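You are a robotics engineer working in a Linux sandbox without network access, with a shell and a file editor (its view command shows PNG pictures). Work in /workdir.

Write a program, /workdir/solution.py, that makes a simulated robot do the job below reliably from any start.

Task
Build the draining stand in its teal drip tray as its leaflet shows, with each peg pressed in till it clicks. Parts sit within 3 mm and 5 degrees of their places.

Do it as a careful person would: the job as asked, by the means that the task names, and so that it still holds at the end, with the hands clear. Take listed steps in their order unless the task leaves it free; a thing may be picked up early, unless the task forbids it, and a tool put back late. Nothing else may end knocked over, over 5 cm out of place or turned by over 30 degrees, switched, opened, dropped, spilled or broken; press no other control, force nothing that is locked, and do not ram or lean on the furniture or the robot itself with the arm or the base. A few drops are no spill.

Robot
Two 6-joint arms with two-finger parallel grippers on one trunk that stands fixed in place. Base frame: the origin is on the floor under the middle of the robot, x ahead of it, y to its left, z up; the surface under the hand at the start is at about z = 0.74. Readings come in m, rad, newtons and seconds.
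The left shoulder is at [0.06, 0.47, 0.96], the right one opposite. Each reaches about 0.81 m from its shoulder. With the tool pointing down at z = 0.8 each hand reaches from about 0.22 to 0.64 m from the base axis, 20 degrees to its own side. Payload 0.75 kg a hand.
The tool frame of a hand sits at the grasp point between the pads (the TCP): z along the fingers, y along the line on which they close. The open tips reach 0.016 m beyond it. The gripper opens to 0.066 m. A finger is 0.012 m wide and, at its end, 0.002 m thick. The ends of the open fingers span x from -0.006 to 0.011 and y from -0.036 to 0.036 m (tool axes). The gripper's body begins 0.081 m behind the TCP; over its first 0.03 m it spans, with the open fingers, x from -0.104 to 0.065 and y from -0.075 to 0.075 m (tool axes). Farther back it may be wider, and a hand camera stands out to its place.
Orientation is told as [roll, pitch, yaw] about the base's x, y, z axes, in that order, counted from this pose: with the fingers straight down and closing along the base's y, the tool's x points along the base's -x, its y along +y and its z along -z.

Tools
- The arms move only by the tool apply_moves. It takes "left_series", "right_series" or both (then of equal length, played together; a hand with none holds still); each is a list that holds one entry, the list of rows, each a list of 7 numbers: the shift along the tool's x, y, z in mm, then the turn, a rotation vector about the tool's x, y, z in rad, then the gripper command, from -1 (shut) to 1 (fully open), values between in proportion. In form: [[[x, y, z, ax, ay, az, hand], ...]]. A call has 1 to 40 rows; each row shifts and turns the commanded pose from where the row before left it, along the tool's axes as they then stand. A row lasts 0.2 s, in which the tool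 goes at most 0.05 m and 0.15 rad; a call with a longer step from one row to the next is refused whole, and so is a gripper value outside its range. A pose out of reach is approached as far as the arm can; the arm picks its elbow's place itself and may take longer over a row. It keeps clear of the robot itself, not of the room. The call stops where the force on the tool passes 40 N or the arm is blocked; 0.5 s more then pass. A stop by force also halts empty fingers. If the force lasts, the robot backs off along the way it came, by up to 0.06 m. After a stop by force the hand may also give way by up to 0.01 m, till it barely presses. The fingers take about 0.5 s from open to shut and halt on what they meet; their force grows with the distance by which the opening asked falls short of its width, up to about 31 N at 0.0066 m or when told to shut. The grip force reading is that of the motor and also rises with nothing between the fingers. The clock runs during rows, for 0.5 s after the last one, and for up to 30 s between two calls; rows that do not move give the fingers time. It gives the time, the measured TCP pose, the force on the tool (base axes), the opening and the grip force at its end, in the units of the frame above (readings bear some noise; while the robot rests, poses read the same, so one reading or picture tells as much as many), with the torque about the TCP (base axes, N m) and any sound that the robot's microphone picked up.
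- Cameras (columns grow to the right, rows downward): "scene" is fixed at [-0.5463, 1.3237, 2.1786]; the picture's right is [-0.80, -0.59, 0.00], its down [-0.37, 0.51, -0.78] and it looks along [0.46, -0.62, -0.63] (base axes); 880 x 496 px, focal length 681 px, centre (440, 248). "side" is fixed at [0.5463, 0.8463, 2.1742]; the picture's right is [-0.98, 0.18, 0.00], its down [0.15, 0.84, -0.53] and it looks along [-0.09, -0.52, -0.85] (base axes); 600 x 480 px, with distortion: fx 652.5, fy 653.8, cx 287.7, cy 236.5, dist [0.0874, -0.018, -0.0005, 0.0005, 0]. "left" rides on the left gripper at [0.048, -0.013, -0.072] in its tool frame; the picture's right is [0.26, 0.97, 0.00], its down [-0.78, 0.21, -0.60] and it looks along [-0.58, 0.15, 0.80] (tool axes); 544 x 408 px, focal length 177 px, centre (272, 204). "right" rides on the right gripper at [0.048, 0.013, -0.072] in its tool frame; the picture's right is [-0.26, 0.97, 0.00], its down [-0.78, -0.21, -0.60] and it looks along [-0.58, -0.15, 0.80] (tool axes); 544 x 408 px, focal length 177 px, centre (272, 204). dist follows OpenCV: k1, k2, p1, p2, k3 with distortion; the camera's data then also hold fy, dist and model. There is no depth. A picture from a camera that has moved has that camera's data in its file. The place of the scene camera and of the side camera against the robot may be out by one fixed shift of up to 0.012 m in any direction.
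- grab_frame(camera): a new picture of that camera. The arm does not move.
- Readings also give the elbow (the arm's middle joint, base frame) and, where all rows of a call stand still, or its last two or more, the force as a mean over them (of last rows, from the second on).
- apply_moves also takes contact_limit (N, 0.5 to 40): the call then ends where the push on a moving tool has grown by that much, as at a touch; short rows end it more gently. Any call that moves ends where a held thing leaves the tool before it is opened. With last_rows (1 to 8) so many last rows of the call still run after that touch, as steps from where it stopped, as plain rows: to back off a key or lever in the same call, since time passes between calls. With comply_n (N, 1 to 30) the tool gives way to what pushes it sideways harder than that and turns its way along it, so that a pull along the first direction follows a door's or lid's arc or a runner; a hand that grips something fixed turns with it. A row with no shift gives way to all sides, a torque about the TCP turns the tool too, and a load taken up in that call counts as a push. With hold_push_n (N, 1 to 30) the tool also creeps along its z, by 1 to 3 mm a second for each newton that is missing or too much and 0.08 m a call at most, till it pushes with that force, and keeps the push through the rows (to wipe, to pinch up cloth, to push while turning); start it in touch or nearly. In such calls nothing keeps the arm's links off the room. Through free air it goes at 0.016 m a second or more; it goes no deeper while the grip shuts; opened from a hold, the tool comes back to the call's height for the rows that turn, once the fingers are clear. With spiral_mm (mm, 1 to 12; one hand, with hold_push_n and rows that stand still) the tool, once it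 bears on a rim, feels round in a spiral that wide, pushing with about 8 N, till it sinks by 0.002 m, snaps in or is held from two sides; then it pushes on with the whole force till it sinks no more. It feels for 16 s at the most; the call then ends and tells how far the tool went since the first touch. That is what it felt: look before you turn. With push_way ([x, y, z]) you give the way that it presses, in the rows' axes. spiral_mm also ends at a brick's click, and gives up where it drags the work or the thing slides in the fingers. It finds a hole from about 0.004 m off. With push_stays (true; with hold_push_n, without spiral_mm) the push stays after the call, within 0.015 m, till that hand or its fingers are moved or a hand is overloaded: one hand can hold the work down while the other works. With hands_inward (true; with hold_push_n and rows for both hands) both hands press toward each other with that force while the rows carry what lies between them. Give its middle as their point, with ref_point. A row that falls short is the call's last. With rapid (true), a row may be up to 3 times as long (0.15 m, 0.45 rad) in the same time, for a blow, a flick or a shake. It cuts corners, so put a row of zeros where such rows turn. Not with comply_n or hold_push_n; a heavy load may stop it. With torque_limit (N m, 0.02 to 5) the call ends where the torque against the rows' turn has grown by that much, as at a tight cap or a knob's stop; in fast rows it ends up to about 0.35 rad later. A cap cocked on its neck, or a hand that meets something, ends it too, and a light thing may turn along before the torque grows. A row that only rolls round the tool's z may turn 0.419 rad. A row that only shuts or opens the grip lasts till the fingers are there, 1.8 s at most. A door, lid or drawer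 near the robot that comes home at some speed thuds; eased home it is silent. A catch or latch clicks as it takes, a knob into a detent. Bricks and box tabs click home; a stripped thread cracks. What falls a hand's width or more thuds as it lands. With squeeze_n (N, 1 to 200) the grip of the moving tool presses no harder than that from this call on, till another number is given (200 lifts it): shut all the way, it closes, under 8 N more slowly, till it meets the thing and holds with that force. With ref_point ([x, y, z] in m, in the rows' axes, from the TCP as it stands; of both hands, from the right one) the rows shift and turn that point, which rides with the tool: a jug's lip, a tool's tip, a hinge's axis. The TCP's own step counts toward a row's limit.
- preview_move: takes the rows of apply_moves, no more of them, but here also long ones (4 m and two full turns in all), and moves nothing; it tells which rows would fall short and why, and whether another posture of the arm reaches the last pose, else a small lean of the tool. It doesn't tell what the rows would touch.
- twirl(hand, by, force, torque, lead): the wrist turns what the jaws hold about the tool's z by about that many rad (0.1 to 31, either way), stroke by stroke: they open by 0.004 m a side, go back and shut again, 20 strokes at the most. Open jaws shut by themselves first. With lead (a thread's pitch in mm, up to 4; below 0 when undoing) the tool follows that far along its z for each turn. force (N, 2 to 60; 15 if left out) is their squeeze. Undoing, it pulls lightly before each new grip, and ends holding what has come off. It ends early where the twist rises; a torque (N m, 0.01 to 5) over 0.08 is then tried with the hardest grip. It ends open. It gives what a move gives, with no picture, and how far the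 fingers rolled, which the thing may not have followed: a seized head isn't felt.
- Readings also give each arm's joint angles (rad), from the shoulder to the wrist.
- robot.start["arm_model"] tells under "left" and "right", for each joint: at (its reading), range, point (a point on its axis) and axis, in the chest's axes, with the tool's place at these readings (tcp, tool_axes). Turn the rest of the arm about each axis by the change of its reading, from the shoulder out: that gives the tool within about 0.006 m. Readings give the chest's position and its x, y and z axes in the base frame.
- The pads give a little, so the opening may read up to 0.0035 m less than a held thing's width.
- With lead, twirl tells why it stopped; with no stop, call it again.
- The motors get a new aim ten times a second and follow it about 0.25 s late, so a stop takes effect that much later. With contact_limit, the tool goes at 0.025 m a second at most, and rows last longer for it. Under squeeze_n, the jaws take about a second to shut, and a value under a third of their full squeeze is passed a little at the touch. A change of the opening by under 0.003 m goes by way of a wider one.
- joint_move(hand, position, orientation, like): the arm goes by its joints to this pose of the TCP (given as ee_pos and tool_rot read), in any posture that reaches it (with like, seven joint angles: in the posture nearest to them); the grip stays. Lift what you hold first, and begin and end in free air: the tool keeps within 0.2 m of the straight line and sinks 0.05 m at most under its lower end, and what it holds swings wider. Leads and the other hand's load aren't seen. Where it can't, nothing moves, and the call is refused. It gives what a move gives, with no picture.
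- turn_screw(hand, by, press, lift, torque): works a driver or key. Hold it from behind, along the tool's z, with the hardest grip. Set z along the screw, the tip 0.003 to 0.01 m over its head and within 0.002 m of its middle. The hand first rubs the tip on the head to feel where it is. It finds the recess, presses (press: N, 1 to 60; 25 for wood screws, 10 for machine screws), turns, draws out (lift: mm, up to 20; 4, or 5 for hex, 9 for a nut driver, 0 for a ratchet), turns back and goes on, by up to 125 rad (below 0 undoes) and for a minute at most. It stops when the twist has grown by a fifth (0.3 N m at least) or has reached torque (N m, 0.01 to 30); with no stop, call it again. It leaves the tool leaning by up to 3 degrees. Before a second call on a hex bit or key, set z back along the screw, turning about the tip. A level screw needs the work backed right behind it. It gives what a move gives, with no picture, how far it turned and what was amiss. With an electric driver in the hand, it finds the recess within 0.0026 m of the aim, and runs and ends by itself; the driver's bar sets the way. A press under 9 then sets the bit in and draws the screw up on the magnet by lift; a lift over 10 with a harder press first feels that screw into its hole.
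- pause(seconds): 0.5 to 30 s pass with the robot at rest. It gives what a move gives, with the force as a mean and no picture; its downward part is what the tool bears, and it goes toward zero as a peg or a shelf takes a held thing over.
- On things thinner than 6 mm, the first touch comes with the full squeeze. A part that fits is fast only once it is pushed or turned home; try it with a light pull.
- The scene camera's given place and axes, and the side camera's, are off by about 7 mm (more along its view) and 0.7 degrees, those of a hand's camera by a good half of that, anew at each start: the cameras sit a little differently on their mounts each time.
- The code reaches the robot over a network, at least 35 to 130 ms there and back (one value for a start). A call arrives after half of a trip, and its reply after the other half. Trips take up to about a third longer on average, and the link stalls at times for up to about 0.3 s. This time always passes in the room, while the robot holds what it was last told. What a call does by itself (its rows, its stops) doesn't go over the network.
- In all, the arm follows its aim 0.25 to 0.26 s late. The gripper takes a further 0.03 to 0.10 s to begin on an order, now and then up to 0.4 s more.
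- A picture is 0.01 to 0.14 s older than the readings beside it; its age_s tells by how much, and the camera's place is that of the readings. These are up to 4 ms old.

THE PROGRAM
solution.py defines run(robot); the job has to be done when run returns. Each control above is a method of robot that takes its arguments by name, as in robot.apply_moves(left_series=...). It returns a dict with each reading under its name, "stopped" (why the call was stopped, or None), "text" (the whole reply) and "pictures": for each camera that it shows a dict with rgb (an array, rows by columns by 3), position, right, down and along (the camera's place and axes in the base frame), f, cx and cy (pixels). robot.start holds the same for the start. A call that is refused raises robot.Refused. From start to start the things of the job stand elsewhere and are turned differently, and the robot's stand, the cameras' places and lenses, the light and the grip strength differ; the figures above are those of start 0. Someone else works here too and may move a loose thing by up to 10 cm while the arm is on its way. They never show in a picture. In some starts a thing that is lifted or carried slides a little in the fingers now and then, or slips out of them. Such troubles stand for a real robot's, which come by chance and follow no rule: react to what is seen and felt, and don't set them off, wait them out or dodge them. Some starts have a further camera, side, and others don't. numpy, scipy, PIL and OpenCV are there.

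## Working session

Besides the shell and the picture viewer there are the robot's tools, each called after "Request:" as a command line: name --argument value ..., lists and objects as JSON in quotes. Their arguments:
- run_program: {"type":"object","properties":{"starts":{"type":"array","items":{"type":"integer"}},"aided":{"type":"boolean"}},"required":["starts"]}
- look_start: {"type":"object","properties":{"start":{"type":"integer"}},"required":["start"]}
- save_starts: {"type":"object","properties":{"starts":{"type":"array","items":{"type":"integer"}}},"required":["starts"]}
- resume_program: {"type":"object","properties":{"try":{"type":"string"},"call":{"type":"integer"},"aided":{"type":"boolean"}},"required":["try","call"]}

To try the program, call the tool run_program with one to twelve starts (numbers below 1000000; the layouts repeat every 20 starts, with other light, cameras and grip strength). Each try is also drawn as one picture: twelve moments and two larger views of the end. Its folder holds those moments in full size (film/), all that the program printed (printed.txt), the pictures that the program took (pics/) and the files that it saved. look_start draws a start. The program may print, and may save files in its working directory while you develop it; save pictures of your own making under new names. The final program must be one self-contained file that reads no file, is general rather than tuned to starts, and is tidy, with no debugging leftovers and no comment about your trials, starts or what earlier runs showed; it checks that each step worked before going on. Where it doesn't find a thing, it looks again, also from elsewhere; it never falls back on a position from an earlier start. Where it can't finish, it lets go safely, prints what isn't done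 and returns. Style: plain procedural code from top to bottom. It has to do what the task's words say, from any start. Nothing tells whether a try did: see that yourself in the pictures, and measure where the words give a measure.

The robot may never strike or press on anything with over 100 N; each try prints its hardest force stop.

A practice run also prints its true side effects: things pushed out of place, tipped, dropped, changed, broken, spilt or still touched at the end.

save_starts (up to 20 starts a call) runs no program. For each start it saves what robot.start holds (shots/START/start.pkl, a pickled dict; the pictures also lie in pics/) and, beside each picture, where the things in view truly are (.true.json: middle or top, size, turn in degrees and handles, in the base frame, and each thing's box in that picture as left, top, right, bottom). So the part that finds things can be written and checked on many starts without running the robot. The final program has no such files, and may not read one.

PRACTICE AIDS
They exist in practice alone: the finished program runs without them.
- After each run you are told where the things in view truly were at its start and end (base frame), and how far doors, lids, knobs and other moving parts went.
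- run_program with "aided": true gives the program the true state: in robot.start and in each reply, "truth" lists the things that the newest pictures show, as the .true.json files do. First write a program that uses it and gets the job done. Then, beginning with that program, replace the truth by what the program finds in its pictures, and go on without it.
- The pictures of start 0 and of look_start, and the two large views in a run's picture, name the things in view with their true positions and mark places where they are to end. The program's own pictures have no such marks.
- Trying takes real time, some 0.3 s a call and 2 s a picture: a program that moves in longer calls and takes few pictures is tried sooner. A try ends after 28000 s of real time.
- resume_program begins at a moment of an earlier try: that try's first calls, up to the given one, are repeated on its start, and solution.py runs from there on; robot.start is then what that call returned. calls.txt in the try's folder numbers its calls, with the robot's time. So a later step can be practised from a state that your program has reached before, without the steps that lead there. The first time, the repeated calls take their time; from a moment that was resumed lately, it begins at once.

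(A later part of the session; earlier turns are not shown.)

Request:
run_program --starts '[41,42,44,46,49,50,52,53,55,57,58,59]' --aided true

```text
start 41: the program ran to its end; ended at 1557 s after 683 calls; force stops 0; side effects: none; picture: runs/042_start41/film.png
truly, at the start (base frame, m): drip tray middle [0.399, -0.001, 0.747], turned 93.0 degrees; cross bearer middle [0.435, 0.245, 0.762], turned 4.0 degrees; cross bearer middle [0.554, -0.019, 0.754], turned 86.0 degrees; plate rail middle [0.463, 0.456, 0.75], turned 14.0 degrees; plate rail middle [0.431, 0.295, 0.761], turned 4.0 degrees; cup rail middle [0.428, 0.345, 0.761], turned 4.0 degrees; short peg middle [0.318, -0.262, 0.793], turned -106.0 degrees; short peg middle [0.305, -0.306, 0.793], turned -106.0 degrees; short peg middle [0.364, -0.275, 0.793], turned -106.0 degrees; short peg middle [0.351, -0.32, 0.793], turned -106.0 degrees; short peg middle [0.41, -0.289, 0.793], turned -106.0 degrees; short peg middle [0.397, -0.333, 0.793], turned -106.0 degrees; short peg middle [0.456, -0.302, 0.793], turned -106.0 degrees; short peg middle [0.444, -0.346, 0.793], turned -106.0 degrees; long peg middle [0.502, -0.316, 0.818], turned -106.0 degrees; long peg middle [0.49, -0.36, 0.818], turned -106.0 degrees
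truly, at the end (base frame, m): drip tray middle [0.399, 0.0, 0.747], turned 93.0 degrees; cross bearer middle [0.394, 0.104, 0.759], turned -177.0 degrees; cross bearer middle [0.404, -0.106, 0.759], turned 3.0 degrees; plate rail middle [0.399, 0.0, 0.77], turned 93.0 degrees; plate rail middle [0.337, -0.004, 0.77], turned 93.0 degrees; cup rail middle [0.461, 0.003, 0.77], turned 93.0 degrees; short peg middle [0.402, -0.066, 0.814], turned -34.0 degrees; short peg middle [0.4, -0.022, 0.815], turned -45.0 degrees; short peg middle [0.398, 0.022, 0.814], turned 6.0 degrees; short peg middle [0.396, 0.065, 0.815], turned 45.0 degrees; short peg middle [0.34, -0.07, 0.815], turned -21.0 degrees; short peg middle [0.338, -0.026, 0.815], turned 179.0 degrees; short peg middle [0.336, 0.017, 0.815], turned 23.0 degrees; short peg middle [0.333, 0.062, 0.815], turned 44.0 degrees; long peg middle [0.463, -0.047, 0.839], turned -17.0 degrees; long peg middle [0.458, 0.053, 0.839], turned -1.0 degrees
[118] Setback: the bearer is not seated
[682] The stand is built, and every peg has clicked.
[684] sim 1557 cpu 158 wall 2913 calls 685 pictures 196

start 42: the program ran to its end; ended at 1653 s after 725 calls; force stops 0; side effects: none; picture: runs/042_start42/film.png
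truly, at the start (base frame, m): drip tray middle [0.475, -0.016, 0.747], turned -84.0 degrees; cross bearer middle [0.314, 0.073, 0.754], turned -96.0 degrees; cross bearer middle [0.455, 0.214, 0.762], turned -3.0 degrees; plate rail middle [0.505, 0.442, 0.759], turned -169.0 degrees; plate rail middle [0.46, 0.314, 0.761], turned -3.0 degrees; cup rail middle [0.462, 0.363, 0.761], turned -3.0 degrees; short peg middle [0.35, -0.279, 0.793], turned -82.0 degrees; short peg middle [0.357, -0.324, 0.793], turned -82.0 degrees; short peg middle [0.398, -0.272, 0.793], turned -82.0 degrees; short peg middle [0.405, -0.317, 0.793], turned -82.0 degrees; short peg middle [0.445, -0.265, 0.793], turned -82.0 degrees; short peg middle [0.452, -0.31, 0.793], turned -82.0 degrees; short peg middle [0.493, -0.258, 0.793], turned -82.0 degrees; short peg middle [0.5, -0.303, 0.793], turned -82.0 degrees; long peg middle [0.54, -0.251, 0.818], turned -82.0 degrees; long peg middle [0.547, -0.296, 0.818], turned -82.0 degrees
truly, at the end (base frame, m): drip tray middle [0.475, -0.016, 0.747], turned -84.0 degrees; cross bearer middle [0.486, -0.121, 0.759], turned -174.0 degrees; cross bearer middle [0.463, 0.088, 0.759], turned 6.0 degrees; plate rail middle [0.474, -0.017, 0.77], turned -84.0 degrees; plate rail middle [0.413, -0.024, 0.77], turned -84.0 degrees; cup rail middle [0.536, -0.01, 0.77], turned 96.0 degrees; short peg middle [0.467, 0.049, 0.814], turned 40.0 degrees; short peg middle [0.472, 0.005, 0.814], turned 42.0 degrees; short peg middle [0.476, -0.039, 0.815], turned 18.0 degrees; short peg middle [0.481, -0.083, 0.814], turned 17.0 degrees; short peg middle [0.406, 0.042, 0.815], turned 17.0 degrees; short peg middle [0.41, -0.002, 0.815], turned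 18.0 degrees; short peg middle [0.415, -0.046, 0.814], turned 11.0 degrees; short peg middle [0.419, -0.09, 0.815], turned 12.0 degrees; long peg middle [0.542, -0.059, 0.839], turned -47.0 degrees; long peg middle [0.531, 0.04, 0.839], turned -16.0 degrees
[153] REPLY ['stopped in row 12 (left hand): the held thing left the tool; the commanded pose is now the measured one']
[153] Setback: the left arm was stopped: stopped in row 12 (left hand): the held thing left the tool; the commanded pose is now the measured one
[153] Setback: the plate rail has slipped out of the fingers
[180] REPLY ['stopped in row 14 (left hand): the held thing left the tool; the commanded pose is now the measured one']
[180] Setback: the left arm was stopped: stopped in row 14 (left hand): the held thing left the tool; the commanded pose is now the measured one
[180] Setback: the plate rail has slipped out of the fingers
[724] The stand is built, and every peg has clicked.
[726] sim 1653 cpu 212 wall 2980 calls 727 pictures 219

start 44: the program ran to its end; ended at 1614 s after 713 calls; force stops 0; side effects: none; picture: runs/042_start44/film.png
truly, at the start (base frame, m): drip tray middle [0.499, -0.094, 0.747], turned -86.0 degrees; cross bearer middle [0.46, 0.155, 0.762], turned 0.0 degrees; cross bearer middle [0.308, -0.07, 0.754], turned -76.0 degrees; plate rail middle [0.439, 0.4, 0.757], turned 46.0 degrees; plate rail middle [0.46, 0.205, 0.761], turned 0.0 degrees; cup rail middle [0.46, 0.255, 0.761], turned 0.0 degrees; short peg middle [0.358, -0.329, 0.793], turned -98.0 degrees; short peg middle [0.352, -0.375, 0.793], turned -98.0 degrees; short peg middle [0.406, -0.335, 0.793], turned -98.0 degrees; short peg middle [0.399, -0.381, 0.793], turned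 -98.0 degrees; short peg middle [0.453, -0.342, 0.793], turned -98.0 degrees; short peg middle [0.447, -0.387, 0.793], turned -98.0 degrees; short peg middle [0.501, -0.348, 0.793], turned -98.0 degrees; short peg middle [0.495, -0.394, 0.793], turned -98.0 degrees; long peg middle [0.548, -0.355, 0.818], turned -98.0 degrees; long peg middle [0.542, -0.4, 0.818], turned -98.0 degrees
truly, at the end (base frame, m): drip tray middle [0.498, -0.093, 0.747], turned -86.0 degrees; cross bearer middle [0.491, 0.011, 0.759], turned 4.0 degrees; cross bearer middle [0.506, -0.199, 0.759], turned -176.0 degrees; plate rail middle [0.436, -0.099, 0.77], turned 94.0 degrees; plate rail middle [0.499, -0.094, 0.77], turned -86.0 degrees; cup rail middle [0.56, -0.09, 0.77], turned -86.0 degrees; short peg middle [0.494, -0.028, 0.815], turned 14.0 degrees; short peg middle [0.497, -0.072, 0.814], turned 15.0 degrees; short peg middle [0.5, -0.116, 0.814], turned 15.0 degrees; short peg middle [0.503, -0.16, 0.815], turned 15.0 degrees; short peg middle [0.441, -0.165, 0.815], turned -46.0 degrees; short peg middle [0.438, -0.121, 0.815], turned 24.0 degrees; short peg middle [0.435, -0.078, 0.815], turned -91.0 degrees; short peg middle [0.431, -0.035, 0.815], turned 46.0 degrees; long peg middle [0.556, -0.04, 0.84], turned -6.0 degrees; long peg middle [0.564, -0.139, 0.84], turned -37.0 degrees
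[712] The stand is built, and every peg has clicked.
[714] sim 1614 cpu 156 wall 2951 calls 715 pictures 203

start 46: the program ran to its end; ended at 1393 s after 614 calls; force stops 0; side effects: none; picture: runs/042_start46/film.png
truly, at the start (base frame, m): drip tray middle [0.461, -0.086, 0.747], turned -88.0 degrees; cross bearer middle [0.431, 0.191, 0.762], turned -1.0 degrees; cross bearer middle [0.29, 0.043, 0.758], turned 84.0 degrees; plate rail middle [0.433, 0.341, 0.761], turned -1.0 degrees; plate rail middle [0.5, 0.264, 0.761], turned -164.0 degrees; cup rail middle [0.455, 0.456, 0.753], turned 5.0 degrees; short peg middle [0.363, -0.329, 0.793], turned -90.0 degrees; short peg middle [0.363, -0.375, 0.793], turned -90.0 degrees; short peg middle [0.411, -0.329, 0.793], turned -90.0 degrees; short peg middle [0.411, -0.375, 0.793], turned -90.0 degrees; short peg middle [0.459, -0.33, 0.793], turned -90.0 degrees; short peg middle [0.459, -0.376, 0.793], turned -90.0 degrees; short peg middle [0.507, -0.33, 0.793], turned -90.0 degrees; short peg middle [0.507, -0.376, 0.793], turned -90.0 degrees; long peg middle [0.555, -0.33, 0.818], turned -90.0 degrees; long peg middle [0.555, -0.376, 0.818], turned -90.0 degrees
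truly, at the end (base frame, m): drip tray middle [0.461, -0.087, 0.747], turned -88.0 degrees; cross bearer middle [0.457, 0.018, 0.759], turned -178.0 degrees; cross bearer middle [0.464, -0.192, 0.759], turned 2.0 degrees; plate rail middle [0.398, -0.09, 0.77], turned 92.0 degrees; plate rail middle [0.46, -0.088, 0.77], turned 92.0 degrees; cup rail middle [0.523, -0.086, 0.77], turned 92.0 degrees; short peg middle [0.462, -0.154, 0.815], turned -31.0 degrees; short peg middle [0.461, -0.11, 0.815], turned -26.0 degrees; short peg middle [0.459, -0.066, 0.815], turned 28.0 degrees; short peg middle [0.458, -0.022, 0.815], turned 49.0 degrees; short peg middle [0.4, -0.156, 0.815], turned -60.0 degrees; short peg middle [0.399, -0.112, 0.815], turned 20.0 degrees; short peg middle [0.398, -0.068, 0.815], turned 43.0 degrees; short peg middle [0.396, -0.024, 0.814], turned 26.0 degrees; long peg middle [0.524, -0.136, 0.84], turned -44.0 degrees; long peg middle [0.521, -0.036, 0.84], turned -8.0 degrees
[613] The stand is built, and every peg has clicked.
[615] sim 1393 cpu 156 wall 2583 calls 616 pictures 176

start 49: the program ran to its end; ended at 1606 s after 700 calls; force stops 0; side effects: none; picture: runs/042_start49/film.png
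truly, at the start (base frame, m): drip tray middle [0.464, -0.05, 0.747], turned 171.0 degrees; cross bearer middle [0.49, 0.186, 0.762], turned 167.0 degrees; cross bearer middle [0.441, 0.108, 0.75], turned 4.0 degrees; plate rail middle [0.542, 0.435, 0.753], turned 160.0 degrees; plate rail middle [0.534, 0.256, 0.761], turned -6.0 degrees; cup rail middle [0.46, 0.305, 0.761], turned 0.0 degrees; short peg middle [0.362, -0.356, 0.793], turned -86.0 degrees; short peg middle [0.365, -0.402, 0.793], turned -86.0 degrees; short peg middle [0.41, -0.353, 0.793], turned -86.0 degrees; short peg middle [0.413, -0.398, 0.793], turned -86.0 degrees; short peg middle [0.458, -0.349, 0.793], turned -86.0 degrees; short peg middle [0.461, -0.395, 0.793], turned -86.0 degrees; short peg middle [0.506, -0.346, 0.793], turned -86.0 degrees; short peg middle [0.509, -0.392, 0.793], turned -86.0 degrees; long peg middle [0.554, -0.343, 0.818], turned -86.0 degrees; long peg middle [0.556, -0.389, 0.818], turned -86.0 degrees
truly, at the end (base frame, m): drip tray middle [0.465, -0.051, 0.747], turned 171.0 degrees; cross bearer middle [0.362, -0.035, 0.759], turned 81.0 degrees; cross bearer middle [0.569, -0.067, 0.759], turned -99.0 degrees; plate rail middle [0.456, -0.113, 0.77], turned -9.0 degrees; plate rail middle [0.465, -0.052, 0.77], turned 171.0 degrees; cup rail middle [0.475, 0.01, 0.77], turned 171.0 degrees; short peg middle [0.53, -0.062, 0.814], turned 26.0 degrees; short peg middle [0.487, -0.055, 0.815], turned 25.0 degrees; short peg middle [0.443, -0.048, 0.815], turned 4.0 degrees; short peg middle [0.4, -0.042, 0.814], turned 26.0 degrees; short peg middle [0.39, -0.103, 0.816], turned -27.0 degrees; short peg middle [0.433, -0.11, 0.815], turned -33.0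 degrees; short peg middle [0.477, -0.117, 0.815], turned -145.0 degrees; short peg middle [0.521, -0.123, 0.814], turned -34.0 degrees; long peg middle [0.524, 0.003, 0.84], turned 18.0 degrees; long peg middle [0.425, 0.018, 0.84], turned -97.0 degrees
[699] The stand is built, and every peg has clicked.
[701] sim 1606 cpu 151 wall 2881 calls 702 pictures 197

start 50: the program ran to its end; ended at 1521 s after 664 calls; force stops 0; side effects: none; picture: runs/042_start50/film.png
truly, at the start (base frame, m): drip tray middle [0.465, -0.086, 0.747], turned -87.0 degrees; cross bearer middle [0.483, 0.186, 0.762], turned 7.0 degrees; cross bearer middle [0.449, 0.102, 0.75], turned 175.0 degrees; plate rail middle [0.522, 0.451, 0.753], turned 176.0 degrees; plate rail middle [0.452, 0.241, 0.761], turned -2.0 degrees; cup rail middle [0.453, 0.291, 0.761], turned -2.0 degrees; short peg middle [0.356, -0.34, 0.793], turned -85.0 degrees; short peg middle [0.36, -0.386, 0.793], turned -85.0 degrees; short peg middle [0.404, -0.335, 0.793], turned -85.0 degrees; short peg middle [0.408, -0.381, 0.793], turned -85.0 degrees; short peg middle [0.452, -0.331, 0.793], turned -85.0 degrees; short peg middle [0.456, -0.377, 0.793], turned -85.0 degrees; short peg middle [0.499, -0.326, 0.793], turned -85.0 degrees; short peg middle [0.504, -0.372, 0.793], turned -85.0 degrees; long peg middle [0.547, -0.322, 0.818], turned -85.0 degrees; long peg middle [0.552, -0.367, 0.818], turned -85.0 degrees
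truly, at the end (base frame, m): drip tray middle [0.465, -0.084, 0.747], turned -87.0 degrees; cross bearer middle [0.459, 0.021, 0.759], turned 3.0 degrees; cross bearer middle [0.469, -0.189, 0.759], turned 3.0 degrees; plate rail middle [0.464, -0.085, 0.77], turned -87.0 degrees; plate rail middle [0.402, -0.088, 0.77], turned 93.0 degrees; cup rail middle [0.526, -0.081, 0.77], turned 93.0 degrees; short peg middle [0.461, -0.019, 0.814], turned 13.0 degrees; short peg middle [0.463, -0.063, 0.815], turned 37.0 degrees; short peg middle [0.465, -0.107, 0.814], turned 11.0 degrees; short peg middle [0.467, -0.151, 0.814], turned 26.0 degrees; short peg middle [0.405, -0.154, 0.815], turned 56.0 degrees; short peg middle [0.403, -0.11, 0.815], turned 21.0 degrees; short peg middle [0.4, -0.067, 0.815], turned -88.0 degrees; short peg middle [0.398, -0.023, 0.815], turned -89.0 degrees; long peg middle [0.529, -0.131, 0.839], turned -8.0 degrees; long peg middle [0.524, -0.031, 0.84], turned -100.0 degrees
[133] Setback: the bearer is not where it was
[663] The stand is built, and every peg has clicked.
[665] sim 1521 cpu 155 wall 2822 calls 666 pictures 189

start 52: the program ran to its end; ended at 1712 s after 742 calls; force stops 0; side effects: none; picture: runs/042_start52/film.png
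truly, at the start (base frame, m): drip tray middle [0.535, -0.038, 0.747], turned -74.0 degrees; cross bearer middle [0.347, 0.156, 0.754], turned -83.0 degrees; cross bearer middle [0.537, 0.176, 0.762], turned 0.0 degrees; plate rail middle [0.536, 0.376, 0.761], turned 0.0 degrees; plate rail middle [0.537, 0.276, 0.761], turned 0.0 degrees; cup rail middle [0.525, 0.337, 0.761], turned 0.0 degrees; short peg middle [0.401, -0.288, 0.793], turned -85.0 degrees; short peg middle [0.405, -0.334, 0.793], turned -85.0 degrees; short peg middle [0.449, -0.284, 0.793], turned -85.0 degrees; short peg middle [0.453, -0.33, 0.793], turned -85.0 degrees; short peg middle [0.497, -0.28, 0.793], turned -85.0 degrees; short peg middle [0.5, -0.326, 0.793], turned -85.0 degrees; short peg middle [0.544, -0.276, 0.793], turned -85.0 degrees; short peg middle [0.548, -0.322, 0.793], turned -85.0 degrees; long peg middle [0.592, -0.272, 0.818], turned -85.0 degrees; long peg middle [0.596, -0.318, 0.818], turned -85.0 degrees
truly, at the end (base frame, m): drip tray middle [0.535, -0.036, 0.747], turned -73.0 degrees; cross bearer middle [0.566, -0.137, 0.759], turned -163.0 degrees; cross bearer middle [0.504, 0.064, 0.759], turned 17.0 degrees; plate rail middle [0.535, -0.037, 0.77], turned -73.0 degrees; plate rail middle [0.476, -0.055, 0.77], turned -73.0 degrees; cup rail middle [0.594, -0.018, 0.77], turned -73.0 degrees; short peg middle [0.516, 0.026, 0.815], turned 13.0 degrees; short peg middle [0.529, -0.016, 0.814], turned 16.0 degrees; short peg middle [0.542, -0.058, 0.814], turned 11.0 degrees; short peg middle [0.554, -0.1, 0.814], turned 15.0 degrees; short peg middle [0.457, 0.008, 0.815], turned 13.0 degrees; short peg middle [0.47, -0.034, 0.814], turned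 6.0 degrees; short peg middle [0.482, -0.076, 0.815], turned 7.0 degrees; short peg middle [0.495, -0.118, 0.815], turned -13.0 degrees; long peg middle [0.579, 0.029, 0.839], turned -9.0 degrees; long peg middle [0.609, -0.066, 0.839], turned -39.0 degrees
[741] The stand is built, and every peg has clicked.
[743] sim 1711 cpu 162 wall 3103 calls 744 pictures 211

start 53: the program ran to its end; ended at 1586 s after 692 calls; force stops 0; side effects: none; picture: runs/042_start53/film.png
truly, at the start (base frame, m): drip tray middle [0.459, -0.043, 0.747], turned -101.0 degrees; cross bearer middle [0.519, 0.248, 0.762], turned 15.0 degrees; cross bearer middle [0.531, 0.2, 0.762], turned 15.0 degrees; plate rail middle [0.459, 0.422, 0.759], turned 4.0 degrees; plate rail middle [0.506, 0.296, 0.761], turned 15.0 degrees; cup rail middle [0.493, 0.345, 0.761], turned 15.0 degrees; short peg middle [0.405, -0.299, 0.793], turned -84.0 degrees; short peg middle [0.41, -0.344, 0.793], turned -84.0 degrees; short peg middle [0.452, -0.294, 0.793], turned -84.0 degrees; short peg middle [0.457, -0.339, 0.793], turned -84.0 degrees; short peg middle [0.5, -0.288, 0.793], turned -84.0 degrees; short peg middle [0.505, -0.334, 0.793], turned -84.0 degrees; short peg middle [0.548, -0.283, 0.793], turned -84.0 degrees; short peg middle [0.553, -0.329, 0.793], turned -84.0 degrees; long peg middle [0.595, -0.278, 0.818], turned -84.0 degrees; long peg middle [0.6, -0.324, 0.818], turned -84.0 degrees
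truly, at the end (base frame, m): drip tray middle [0.458, -0.043, 0.747], turned -101.0 degrees; cross bearer middle [0.476, 0.059, 0.759], turned -11.0 degrees; cross bearer middle [0.438, -0.147, 0.759], turned 169.0 degrees; plate rail middle [0.396, -0.033, 0.77], turned 79.0 degrees; plate rail middle [0.457, -0.044, 0.77], turned -101.0 degrees; cup rail middle [0.518, -0.055, 0.77], turned -101.0 degrees; short peg middle [0.469, 0.021, 0.814], turned 22.0 degrees; short peg middle [0.461, -0.022, 0.815], turned 12.0 degrees; short peg middle [0.453, -0.066, 0.814], turned -1.0 degrees; short peg middle [0.444, -0.109, 0.815], turned 14.0 degrees; short peg middle [0.384, -0.098, 0.816], turned 25.0 degrees; short peg middle [0.391, -0.055, 0.816], turned -38.0 degrees; short peg middle [0.4, -0.011, 0.814], turned 10.0 degrees; short peg middle [0.408, 0.032, 0.814], turned -61.0 degrees; long peg middle [0.527, -0.006, 0.84], turned -6.0 degrees; long peg middle [0.509, -0.104, 0.84], turned -67.0 degrees
[691] The stand is built, and every peg has clicked.
[693] sim 1586 cpu 146 wall 2900 calls 694 pictures 196

start 55: the program ran to its end; ended at 1535 s after 679 calls; force stops 0; side effects: none; picture: runs/042_start55/film.png
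truly, at the start (base frame, m): drip tray middle [0.467, -0.065, 0.747], turned -90.0 degrees; cross bearer middle [0.387, 0.187, 0.762], turned -3.0 degrees; cross bearer middle [0.296, 0.057, 0.758], turned -102.0 degrees; plate rail middle [0.427, 0.412, 0.758], turned 32.0 degrees; plate rail middle [0.457, 0.242, 0.761], turned -1.0 degrees; cup rail middle [0.458, 0.292, 0.761], turned -1.0 degrees; short peg middle [0.358, -0.283, 0.793], turned -90.0 degrees; short peg middle [0.358, -0.329, 0.793], turned -90.0 degrees; short peg middle [0.406, -0.283, 0.793], turned -90.0 degrees; short peg middle [0.406, -0.329, 0.793], turned -90.0 degrees; short peg middle [0.454, -0.283, 0.793], turned -90.0 degrees; short peg middle [0.454, -0.329, 0.793], turned -90.0 degrees; short peg middle [0.502, -0.283, 0.793], turned -90.0 degrees; short peg middle [0.502, -0.329, 0.793], turned -90.0 degrees; long peg middle [0.55, -0.283, 0.818], turned -90.0 degrees; long peg middle [0.55, -0.329, 0.818], turned -90.0 degrees
truly, at the end (base frame, m): drip tray middle [0.467, -0.064, 0.747], turned -90.0 degrees; cross bearer middle [0.466, 0.041, 0.759], turned -180.0 degrees; cross bearer middle [0.468, -0.169, 0.759], turned -180.0 degrees; plate rail middle [0.405, -0.065, 0.77], turned 90.0 degrees; plate rail middle [0.467, -0.065, 0.77], turned -90.0 degrees; cup rail middle [0.529, -0.064, 0.77], turned 90.0 degrees; short peg middle [0.466, 0.001, 0.814], turned 12.0 degrees; short peg middle [0.467, -0.043, 0.814], turned 2.0 degrees; short peg middle [0.467, -0.087, 0.815], turned 7.0 degrees; short peg middle [0.467, -0.131, 0.814], turned 17.0 degrees; short peg middle [0.405, -0.131, 0.815], turned -24.0 degrees; short peg middle [0.405, -0.087, 0.814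], turned 18.0 degrees; short peg middle [0.404, -0.044, 0.815], turned -92.0 degrees; short peg middle [0.404, 0.0, 0.815], turned -106.0 degrees; long peg middle [0.53, -0.114, 0.84], turned -25.0 degrees; long peg middle [0.529, -0.014, 0.84], turned -103.0 degrees
[678] The stand is built, and every peg has clicked.
[680] sim 1535 cpu 164 wall 2868 calls 681 pictures 192

start 57: the program ran to its end; ended at 581 s after 223 calls; force stops 0; side effects: drain bearer1 is still touched; picture: runs/042_start57/film.png
truly, at the start (base frame, m): drip tray middle [0.498, -0.108, 0.747], turned -97.0 degrees; cross bearer middle [0.313, 0.024, 0.754], turned 99.0 degrees; cross bearer middle [0.51, 0.144, 0.762], turned -168.0 degrees; plate rail middle [0.51, 0.379, 0.761], turned 23.0 degrees; plate rail middle [0.468, 0.256, 0.761], turned 13.0 degrees; cup rail middle [0.456, 0.305, 0.761], turned 13.0 degrees; short peg middle [0.355, -0.352, 0.793], turned -86.0 degrees; short peg middle [0.359, -0.397, 0.793], turned -86.0 degrees; short peg middle [0.403, -0.348, 0.793], turned -86.0 degrees; short peg middle [0.407, -0.394, 0.793], turned -86.0 degrees; short peg middle [0.451, -0.344, 0.793], turned -86.0 degrees; short peg middle [0.454, -0.39, 0.793], turned -86.0 degrees; short peg middle [0.499, -0.34, 0.793], turned -86.0 degrees; short peg middle [0.502, -0.386, 0.793], turned -86.0 degrees; long peg middle [0.547, -0.337, 0.818], turned -86.0 degrees; long peg middle [0.55, -0.383, 0.818], turned -86.0 degrees
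truly, at the end (base frame, m): drip tray middle [0.498, -0.108, 0.747], turned -97.0 degrees; cross bearer middle [0.484, -0.213, 0.759], turned -7.0 degrees; cross bearer middle [0.393, 0.088, 0.994], turned 1.0 degrees; plate rail middle [0.51, 0.379, 0.761], turned 23.0 degrees; plate rail middle [0.468, 0.256, 0.761], turned 13.0 degrees; cup rail middle [0.456, 0.305, 0.761], turned 13.0 degrees; short peg middle [0.355, -0.352, 0.793], turned -86.0 degrees; short peg middle [0.359, -0.397, 0.793], turned -86.0 degrees; short peg middle [0.403, -0.348, 0.793], turned -86.0 degrees; short peg middle [0.407, -0.394, 0.793], turned -86.0 degrees; short peg middle [0.451, -0.344, 0.793], turned -86.0 degrees; short peg middle [0.454, -0.39, 0.793], turned -86.0 degrees; short peg middle [0.499, -0.34, 0.793], turned -86.0 degrees; short peg middle [0.502, -0.386, 0.793], turned -86.0 degrees; long peg middle [0.547, -0.337, 0.818], turned -86.0 degrees; long peg middle [0.55, -0.383, 0.818], turned -86.0 degrees
[130] REPLY ['stopped in row 11 (left hand): the held thing left the tool; the commanded pose is now the measured one']
[130] Setback: the left arm was stopped: stopped in row 11 (left hand): the held thing left the tool; the commanded pose is now the measured one
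[130] Setback: the bearer has slipped out of the fingers
[150] Setback: the bearer is not found
[210] Setback: the fingers missed the bearer
[213] Setback: the bearer is not seen in the hand
[215] Setback: the bearer is not seen in the hand
[217] Setback: the bearer is not seen in the hand
[219] Setback: the bearer is not seen in the hand
[221] Setback: the bearer is not seen in the hand
[223] Setback: the bearer is not seen in the hand
[223] CAPPED [0, 2, 3, 4, 5, 6, 7, 8, 9, 10, 11, 12, 13, 14]
[224] sim 580 cpu 148 wall 1076 calls 225 pictures 97

start 58: the program ran to its end; ended at 1626 s after 652 calls; force stops 0; side effects: none; picture: runs/042_start58/film.png
truly, at the start (base frame, m): drip tray middle [0.458, -0.026, 0.747], turned 29.0 degrees; cross bearer middle [0.455, 0.238, 0.762], turned -2.0 degrees; cross bearer middle [0.453, 0.188, 0.762], turned -2.0 degrees; plate rail middle [0.461, 0.388, 0.761], turned -2.0 degrees; plate rail middle [0.457, 0.288, 0.761], turned -2.0 degrees; cup rail middle [0.509, 0.488, 0.753], turned -12.0 degrees; short peg middle [0.36, -0.287, 0.793], turned -85.0 degrees; short peg middle [0.364, -0.333, 0.793], turned -85.0 degrees; short peg middle [0.408, -0.283, 0.793], turned -85.0 degrees; short peg middle [0.412, -0.329, 0.793], turned -85.0 degrees; short peg middle [0.455, -0.279, 0.793], turned -85.0 degrees; short peg middle [0.46, -0.324, 0.793], turned -85.0 degrees; short peg middle [0.503, -0.274, 0.793], turned -85.0 degrees; short peg middle [0.507, -0.32, 0.793], turned -85.0 degrees; long peg middle [0.551, -0.27, 0.818], turned -85.0 degrees; long peg middle [0.555, -0.316, 0.818], turned -85.0 degrees
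truly, at the end (base frame, m): drip tray middle [0.458, -0.026, 0.747], turned 28.0 degrees; cross bearer middle [0.551, 0.023, 0.759], turned 119.0 degrees; cross bearer middle [0.366, -0.077, 0.759], turned -61.0 degrees; plate rail middle [0.488, -0.081, 0.77], turned 28.0 degrees; plate rail middle [0.459, -0.027, 0.77], turned 28.0 degrees; cup rail middle [0.429, 0.028, 0.77], turned -152.0 degrees; short peg middle [0.36, -0.287, 0.793], turned -85.0 degrees; short peg middle [0.364, -0.333, 0.793], turned -85.0 degrees; short peg middle [0.408, -0.283, 0.793], turned -85.0 degrees; short peg middle [0.412, -0.329, 0.793], turned -85.0 degrees; short peg middle [0.455, -0.279, 0.793], turned -85.0 degrees; short peg middle [0.46, -0.324, 0.793], turned -85.0 degrees; short peg middle [0.503, -0.274, 0.793], turned -85.0 degrees; short peg middle [0.507, -0.32, 0.793], turned -85.0 degrees; long peg middle [0.473, 0.051, 0.84], turned 3.0 degrees; long peg middle [0.33, -0.053, 0.775], turned -41.0 degrees
[185] Setback: the plate rail is not seated
[423] Setback: the long peg is not where it was
[445] Setback: the long peg is not found
[486] Setback: the long peg is not found
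[511] Setback: the long peg is not where it was
[527] Setback: the long peg is not found
[567] Setback: the long peg is not found
[589] Setback: the long peg is not where it was
[611] Setback: the long peg is not found
[652] Setback: the long peg is not found
[652] CAPPED [5, 7, 8, 9, 10, 11, 12, 13, 14]
[653] sim 1626 cpu 399 wall 2752 calls 654 pictures 225

start 59: the program ran to its end; ended at 1948 s after 833 calls; force stops 0; side effects: none; picture: runs/042_start59/film.png
truly, at the start (base frame, m): drip tray middle [0.5, -0.067, 0.747], turned 81.0 degrees; cross bearer middle [0.402, 0.201, 0.762], turned -176.0 degrees; cross bearer middle [0.427, 0.142, 0.762], turned -180.0 degrees; plate rail middle [0.482, 0.344, 0.761], turned -3.0 degrees; plate rail middle [0.477, 0.244, 0.761], turned -3.0 degrees; cup rail middle [0.522, 0.439, 0.753], turned -170.0 degrees; short peg middle [0.368, -0.29, 0.793], turned -93.0 degrees; short peg middle [0.366, -0.336, 0.793], turned -93.0 degrees; short peg middle [0.416, -0.292, 0.793], turned -93.0 degrees; short peg middle [0.414, -0.338, 0.793], turned -93.0 degrees; short peg middle [0.464, -0.294, 0.793], turned -93.0 degrees; short peg middle [0.461, -0.34, 0.793], turned -93.0 degrees; short peg middle [0.512, -0.297, 0.793], turned -93.0 degrees; short peg middle [0.509, -0.343, 0.793], turned -93.0 degrees; long peg middle [0.56, -0.299, 0.818], turned -93.0 degrees; long peg middle [0.557, -0.345, 0.818], turned -93.0 degrees
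truly, at the end (base frame, m): drip tray middle [0.5, -0.067, 0.747], turned 81.0 degrees; cross bearer middle [0.484, -0.171, 0.759], turned -8.0 degrees; cross bearer middle [0.516, 0.036, 0.759], turned 172.0 degrees; plate rail middle [0.5, -0.068, 0.77], turned -99.0 degrees; plate rail middle [0.439, -0.059, 0.77], turned -99.0 degrees; cup rail middle [0.562, -0.076, 0.77], turned 81.0 degrees; short peg middle [0.51, -0.002, 0.815], turned 17.0 degrees; short peg middle [0.503, -0.046, 0.814], turned 2.0 degrees; short peg middle [0.497, -0.089, 0.815], turned 3.0 degrees; short peg middle [0.49, -0.133, 0.815], turned 16.0 degrees; short peg middle [0.449, 0.007, 0.814], turned -28.0 degrees; short peg middle [0.442, -0.037, 0.815], turned -5.0 degrees; short peg middle [0.435, -0.08, 0.815], turned 11.0 degrees; short peg middle [0.428, -0.125, 0.815], turned -80.0 degrees; long peg middle [0.554, -0.126, 0.839], turned -20.0 degrees; long peg middle [0.569, -0.027, 0.84], turned -146.0 degrees
[238] Setback: the cup rail is not where it was
[254] Setback: the cup rail is not found
[832] The stand is built, and every peg has clicked.
[834] sim 1948 cpu 208 wall 3413 calls 835 pictures 246
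```

```bash
cd /workdir && ls && wc -l src/*.py && ls runs | tail -20
```

```text
an2.py
an3.py
an4.py
an5.py
an6.py
an7.py
ba.py
base.py
build.sh
cl.py
dev.py
e1.py
e10.py
e11.py
e12.py
e13.py
e14.py
e15.py
e2.py
e3.py
e4.py
e5.py
e6.py
e7.py
e8.py
e9.py
ed.py
exp1.py
exp2.py
exp3.py
exp4.py
exp5.py
exp6.py
fake.py
jm.py
jm2.py
jm3.py
kfit.py
lst.py
m1.txt
m2.txt
mock.py
mon.txt
mont.py
o1.txt
o2.txt
ortho.py
pics
plot.py
raw.py
rec.py
resume.py
runs
sfm.py
sh.py
shots
solution.py
src
src_ctx6
src_ctx7
src_old
start0
t1.py
t10.py
t11.py
t12.py
t13.py
t14.py
t15.py
t16.py
t17.py
t18.py
t19.py
t2.py
t20.py
t3.py
t30.py
t31.py
t32.py
t33.py
t34.py
t35.py
t36.py
t37.py
t38.py
t39.py
t4.py
t40.py
t5.py
t6.py
t7.py
t8.py
t9.py
v
  212 src/p1_geometry.py
  327 src/p2_motion.py
  327 src/p3_vision.py
   91 src/p4_finding.py
  188 src/p5_parts.py
   91 src/p65_stand.py
  110 src/p6_looking.py
  166 src/p7_grips.py
  321 src/p8_handling.py
  210 src/p9_job.py
 2043 total
034_start0
035_start0
036_start0
037_start0
038_start0
039_start0
040_start0
041_start0
042_start41
042_start42
042_start44
042_start46
042_start49
042_start50
042_start52
042_start53
042_start55
042_start57
042_start58
042_start59
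```

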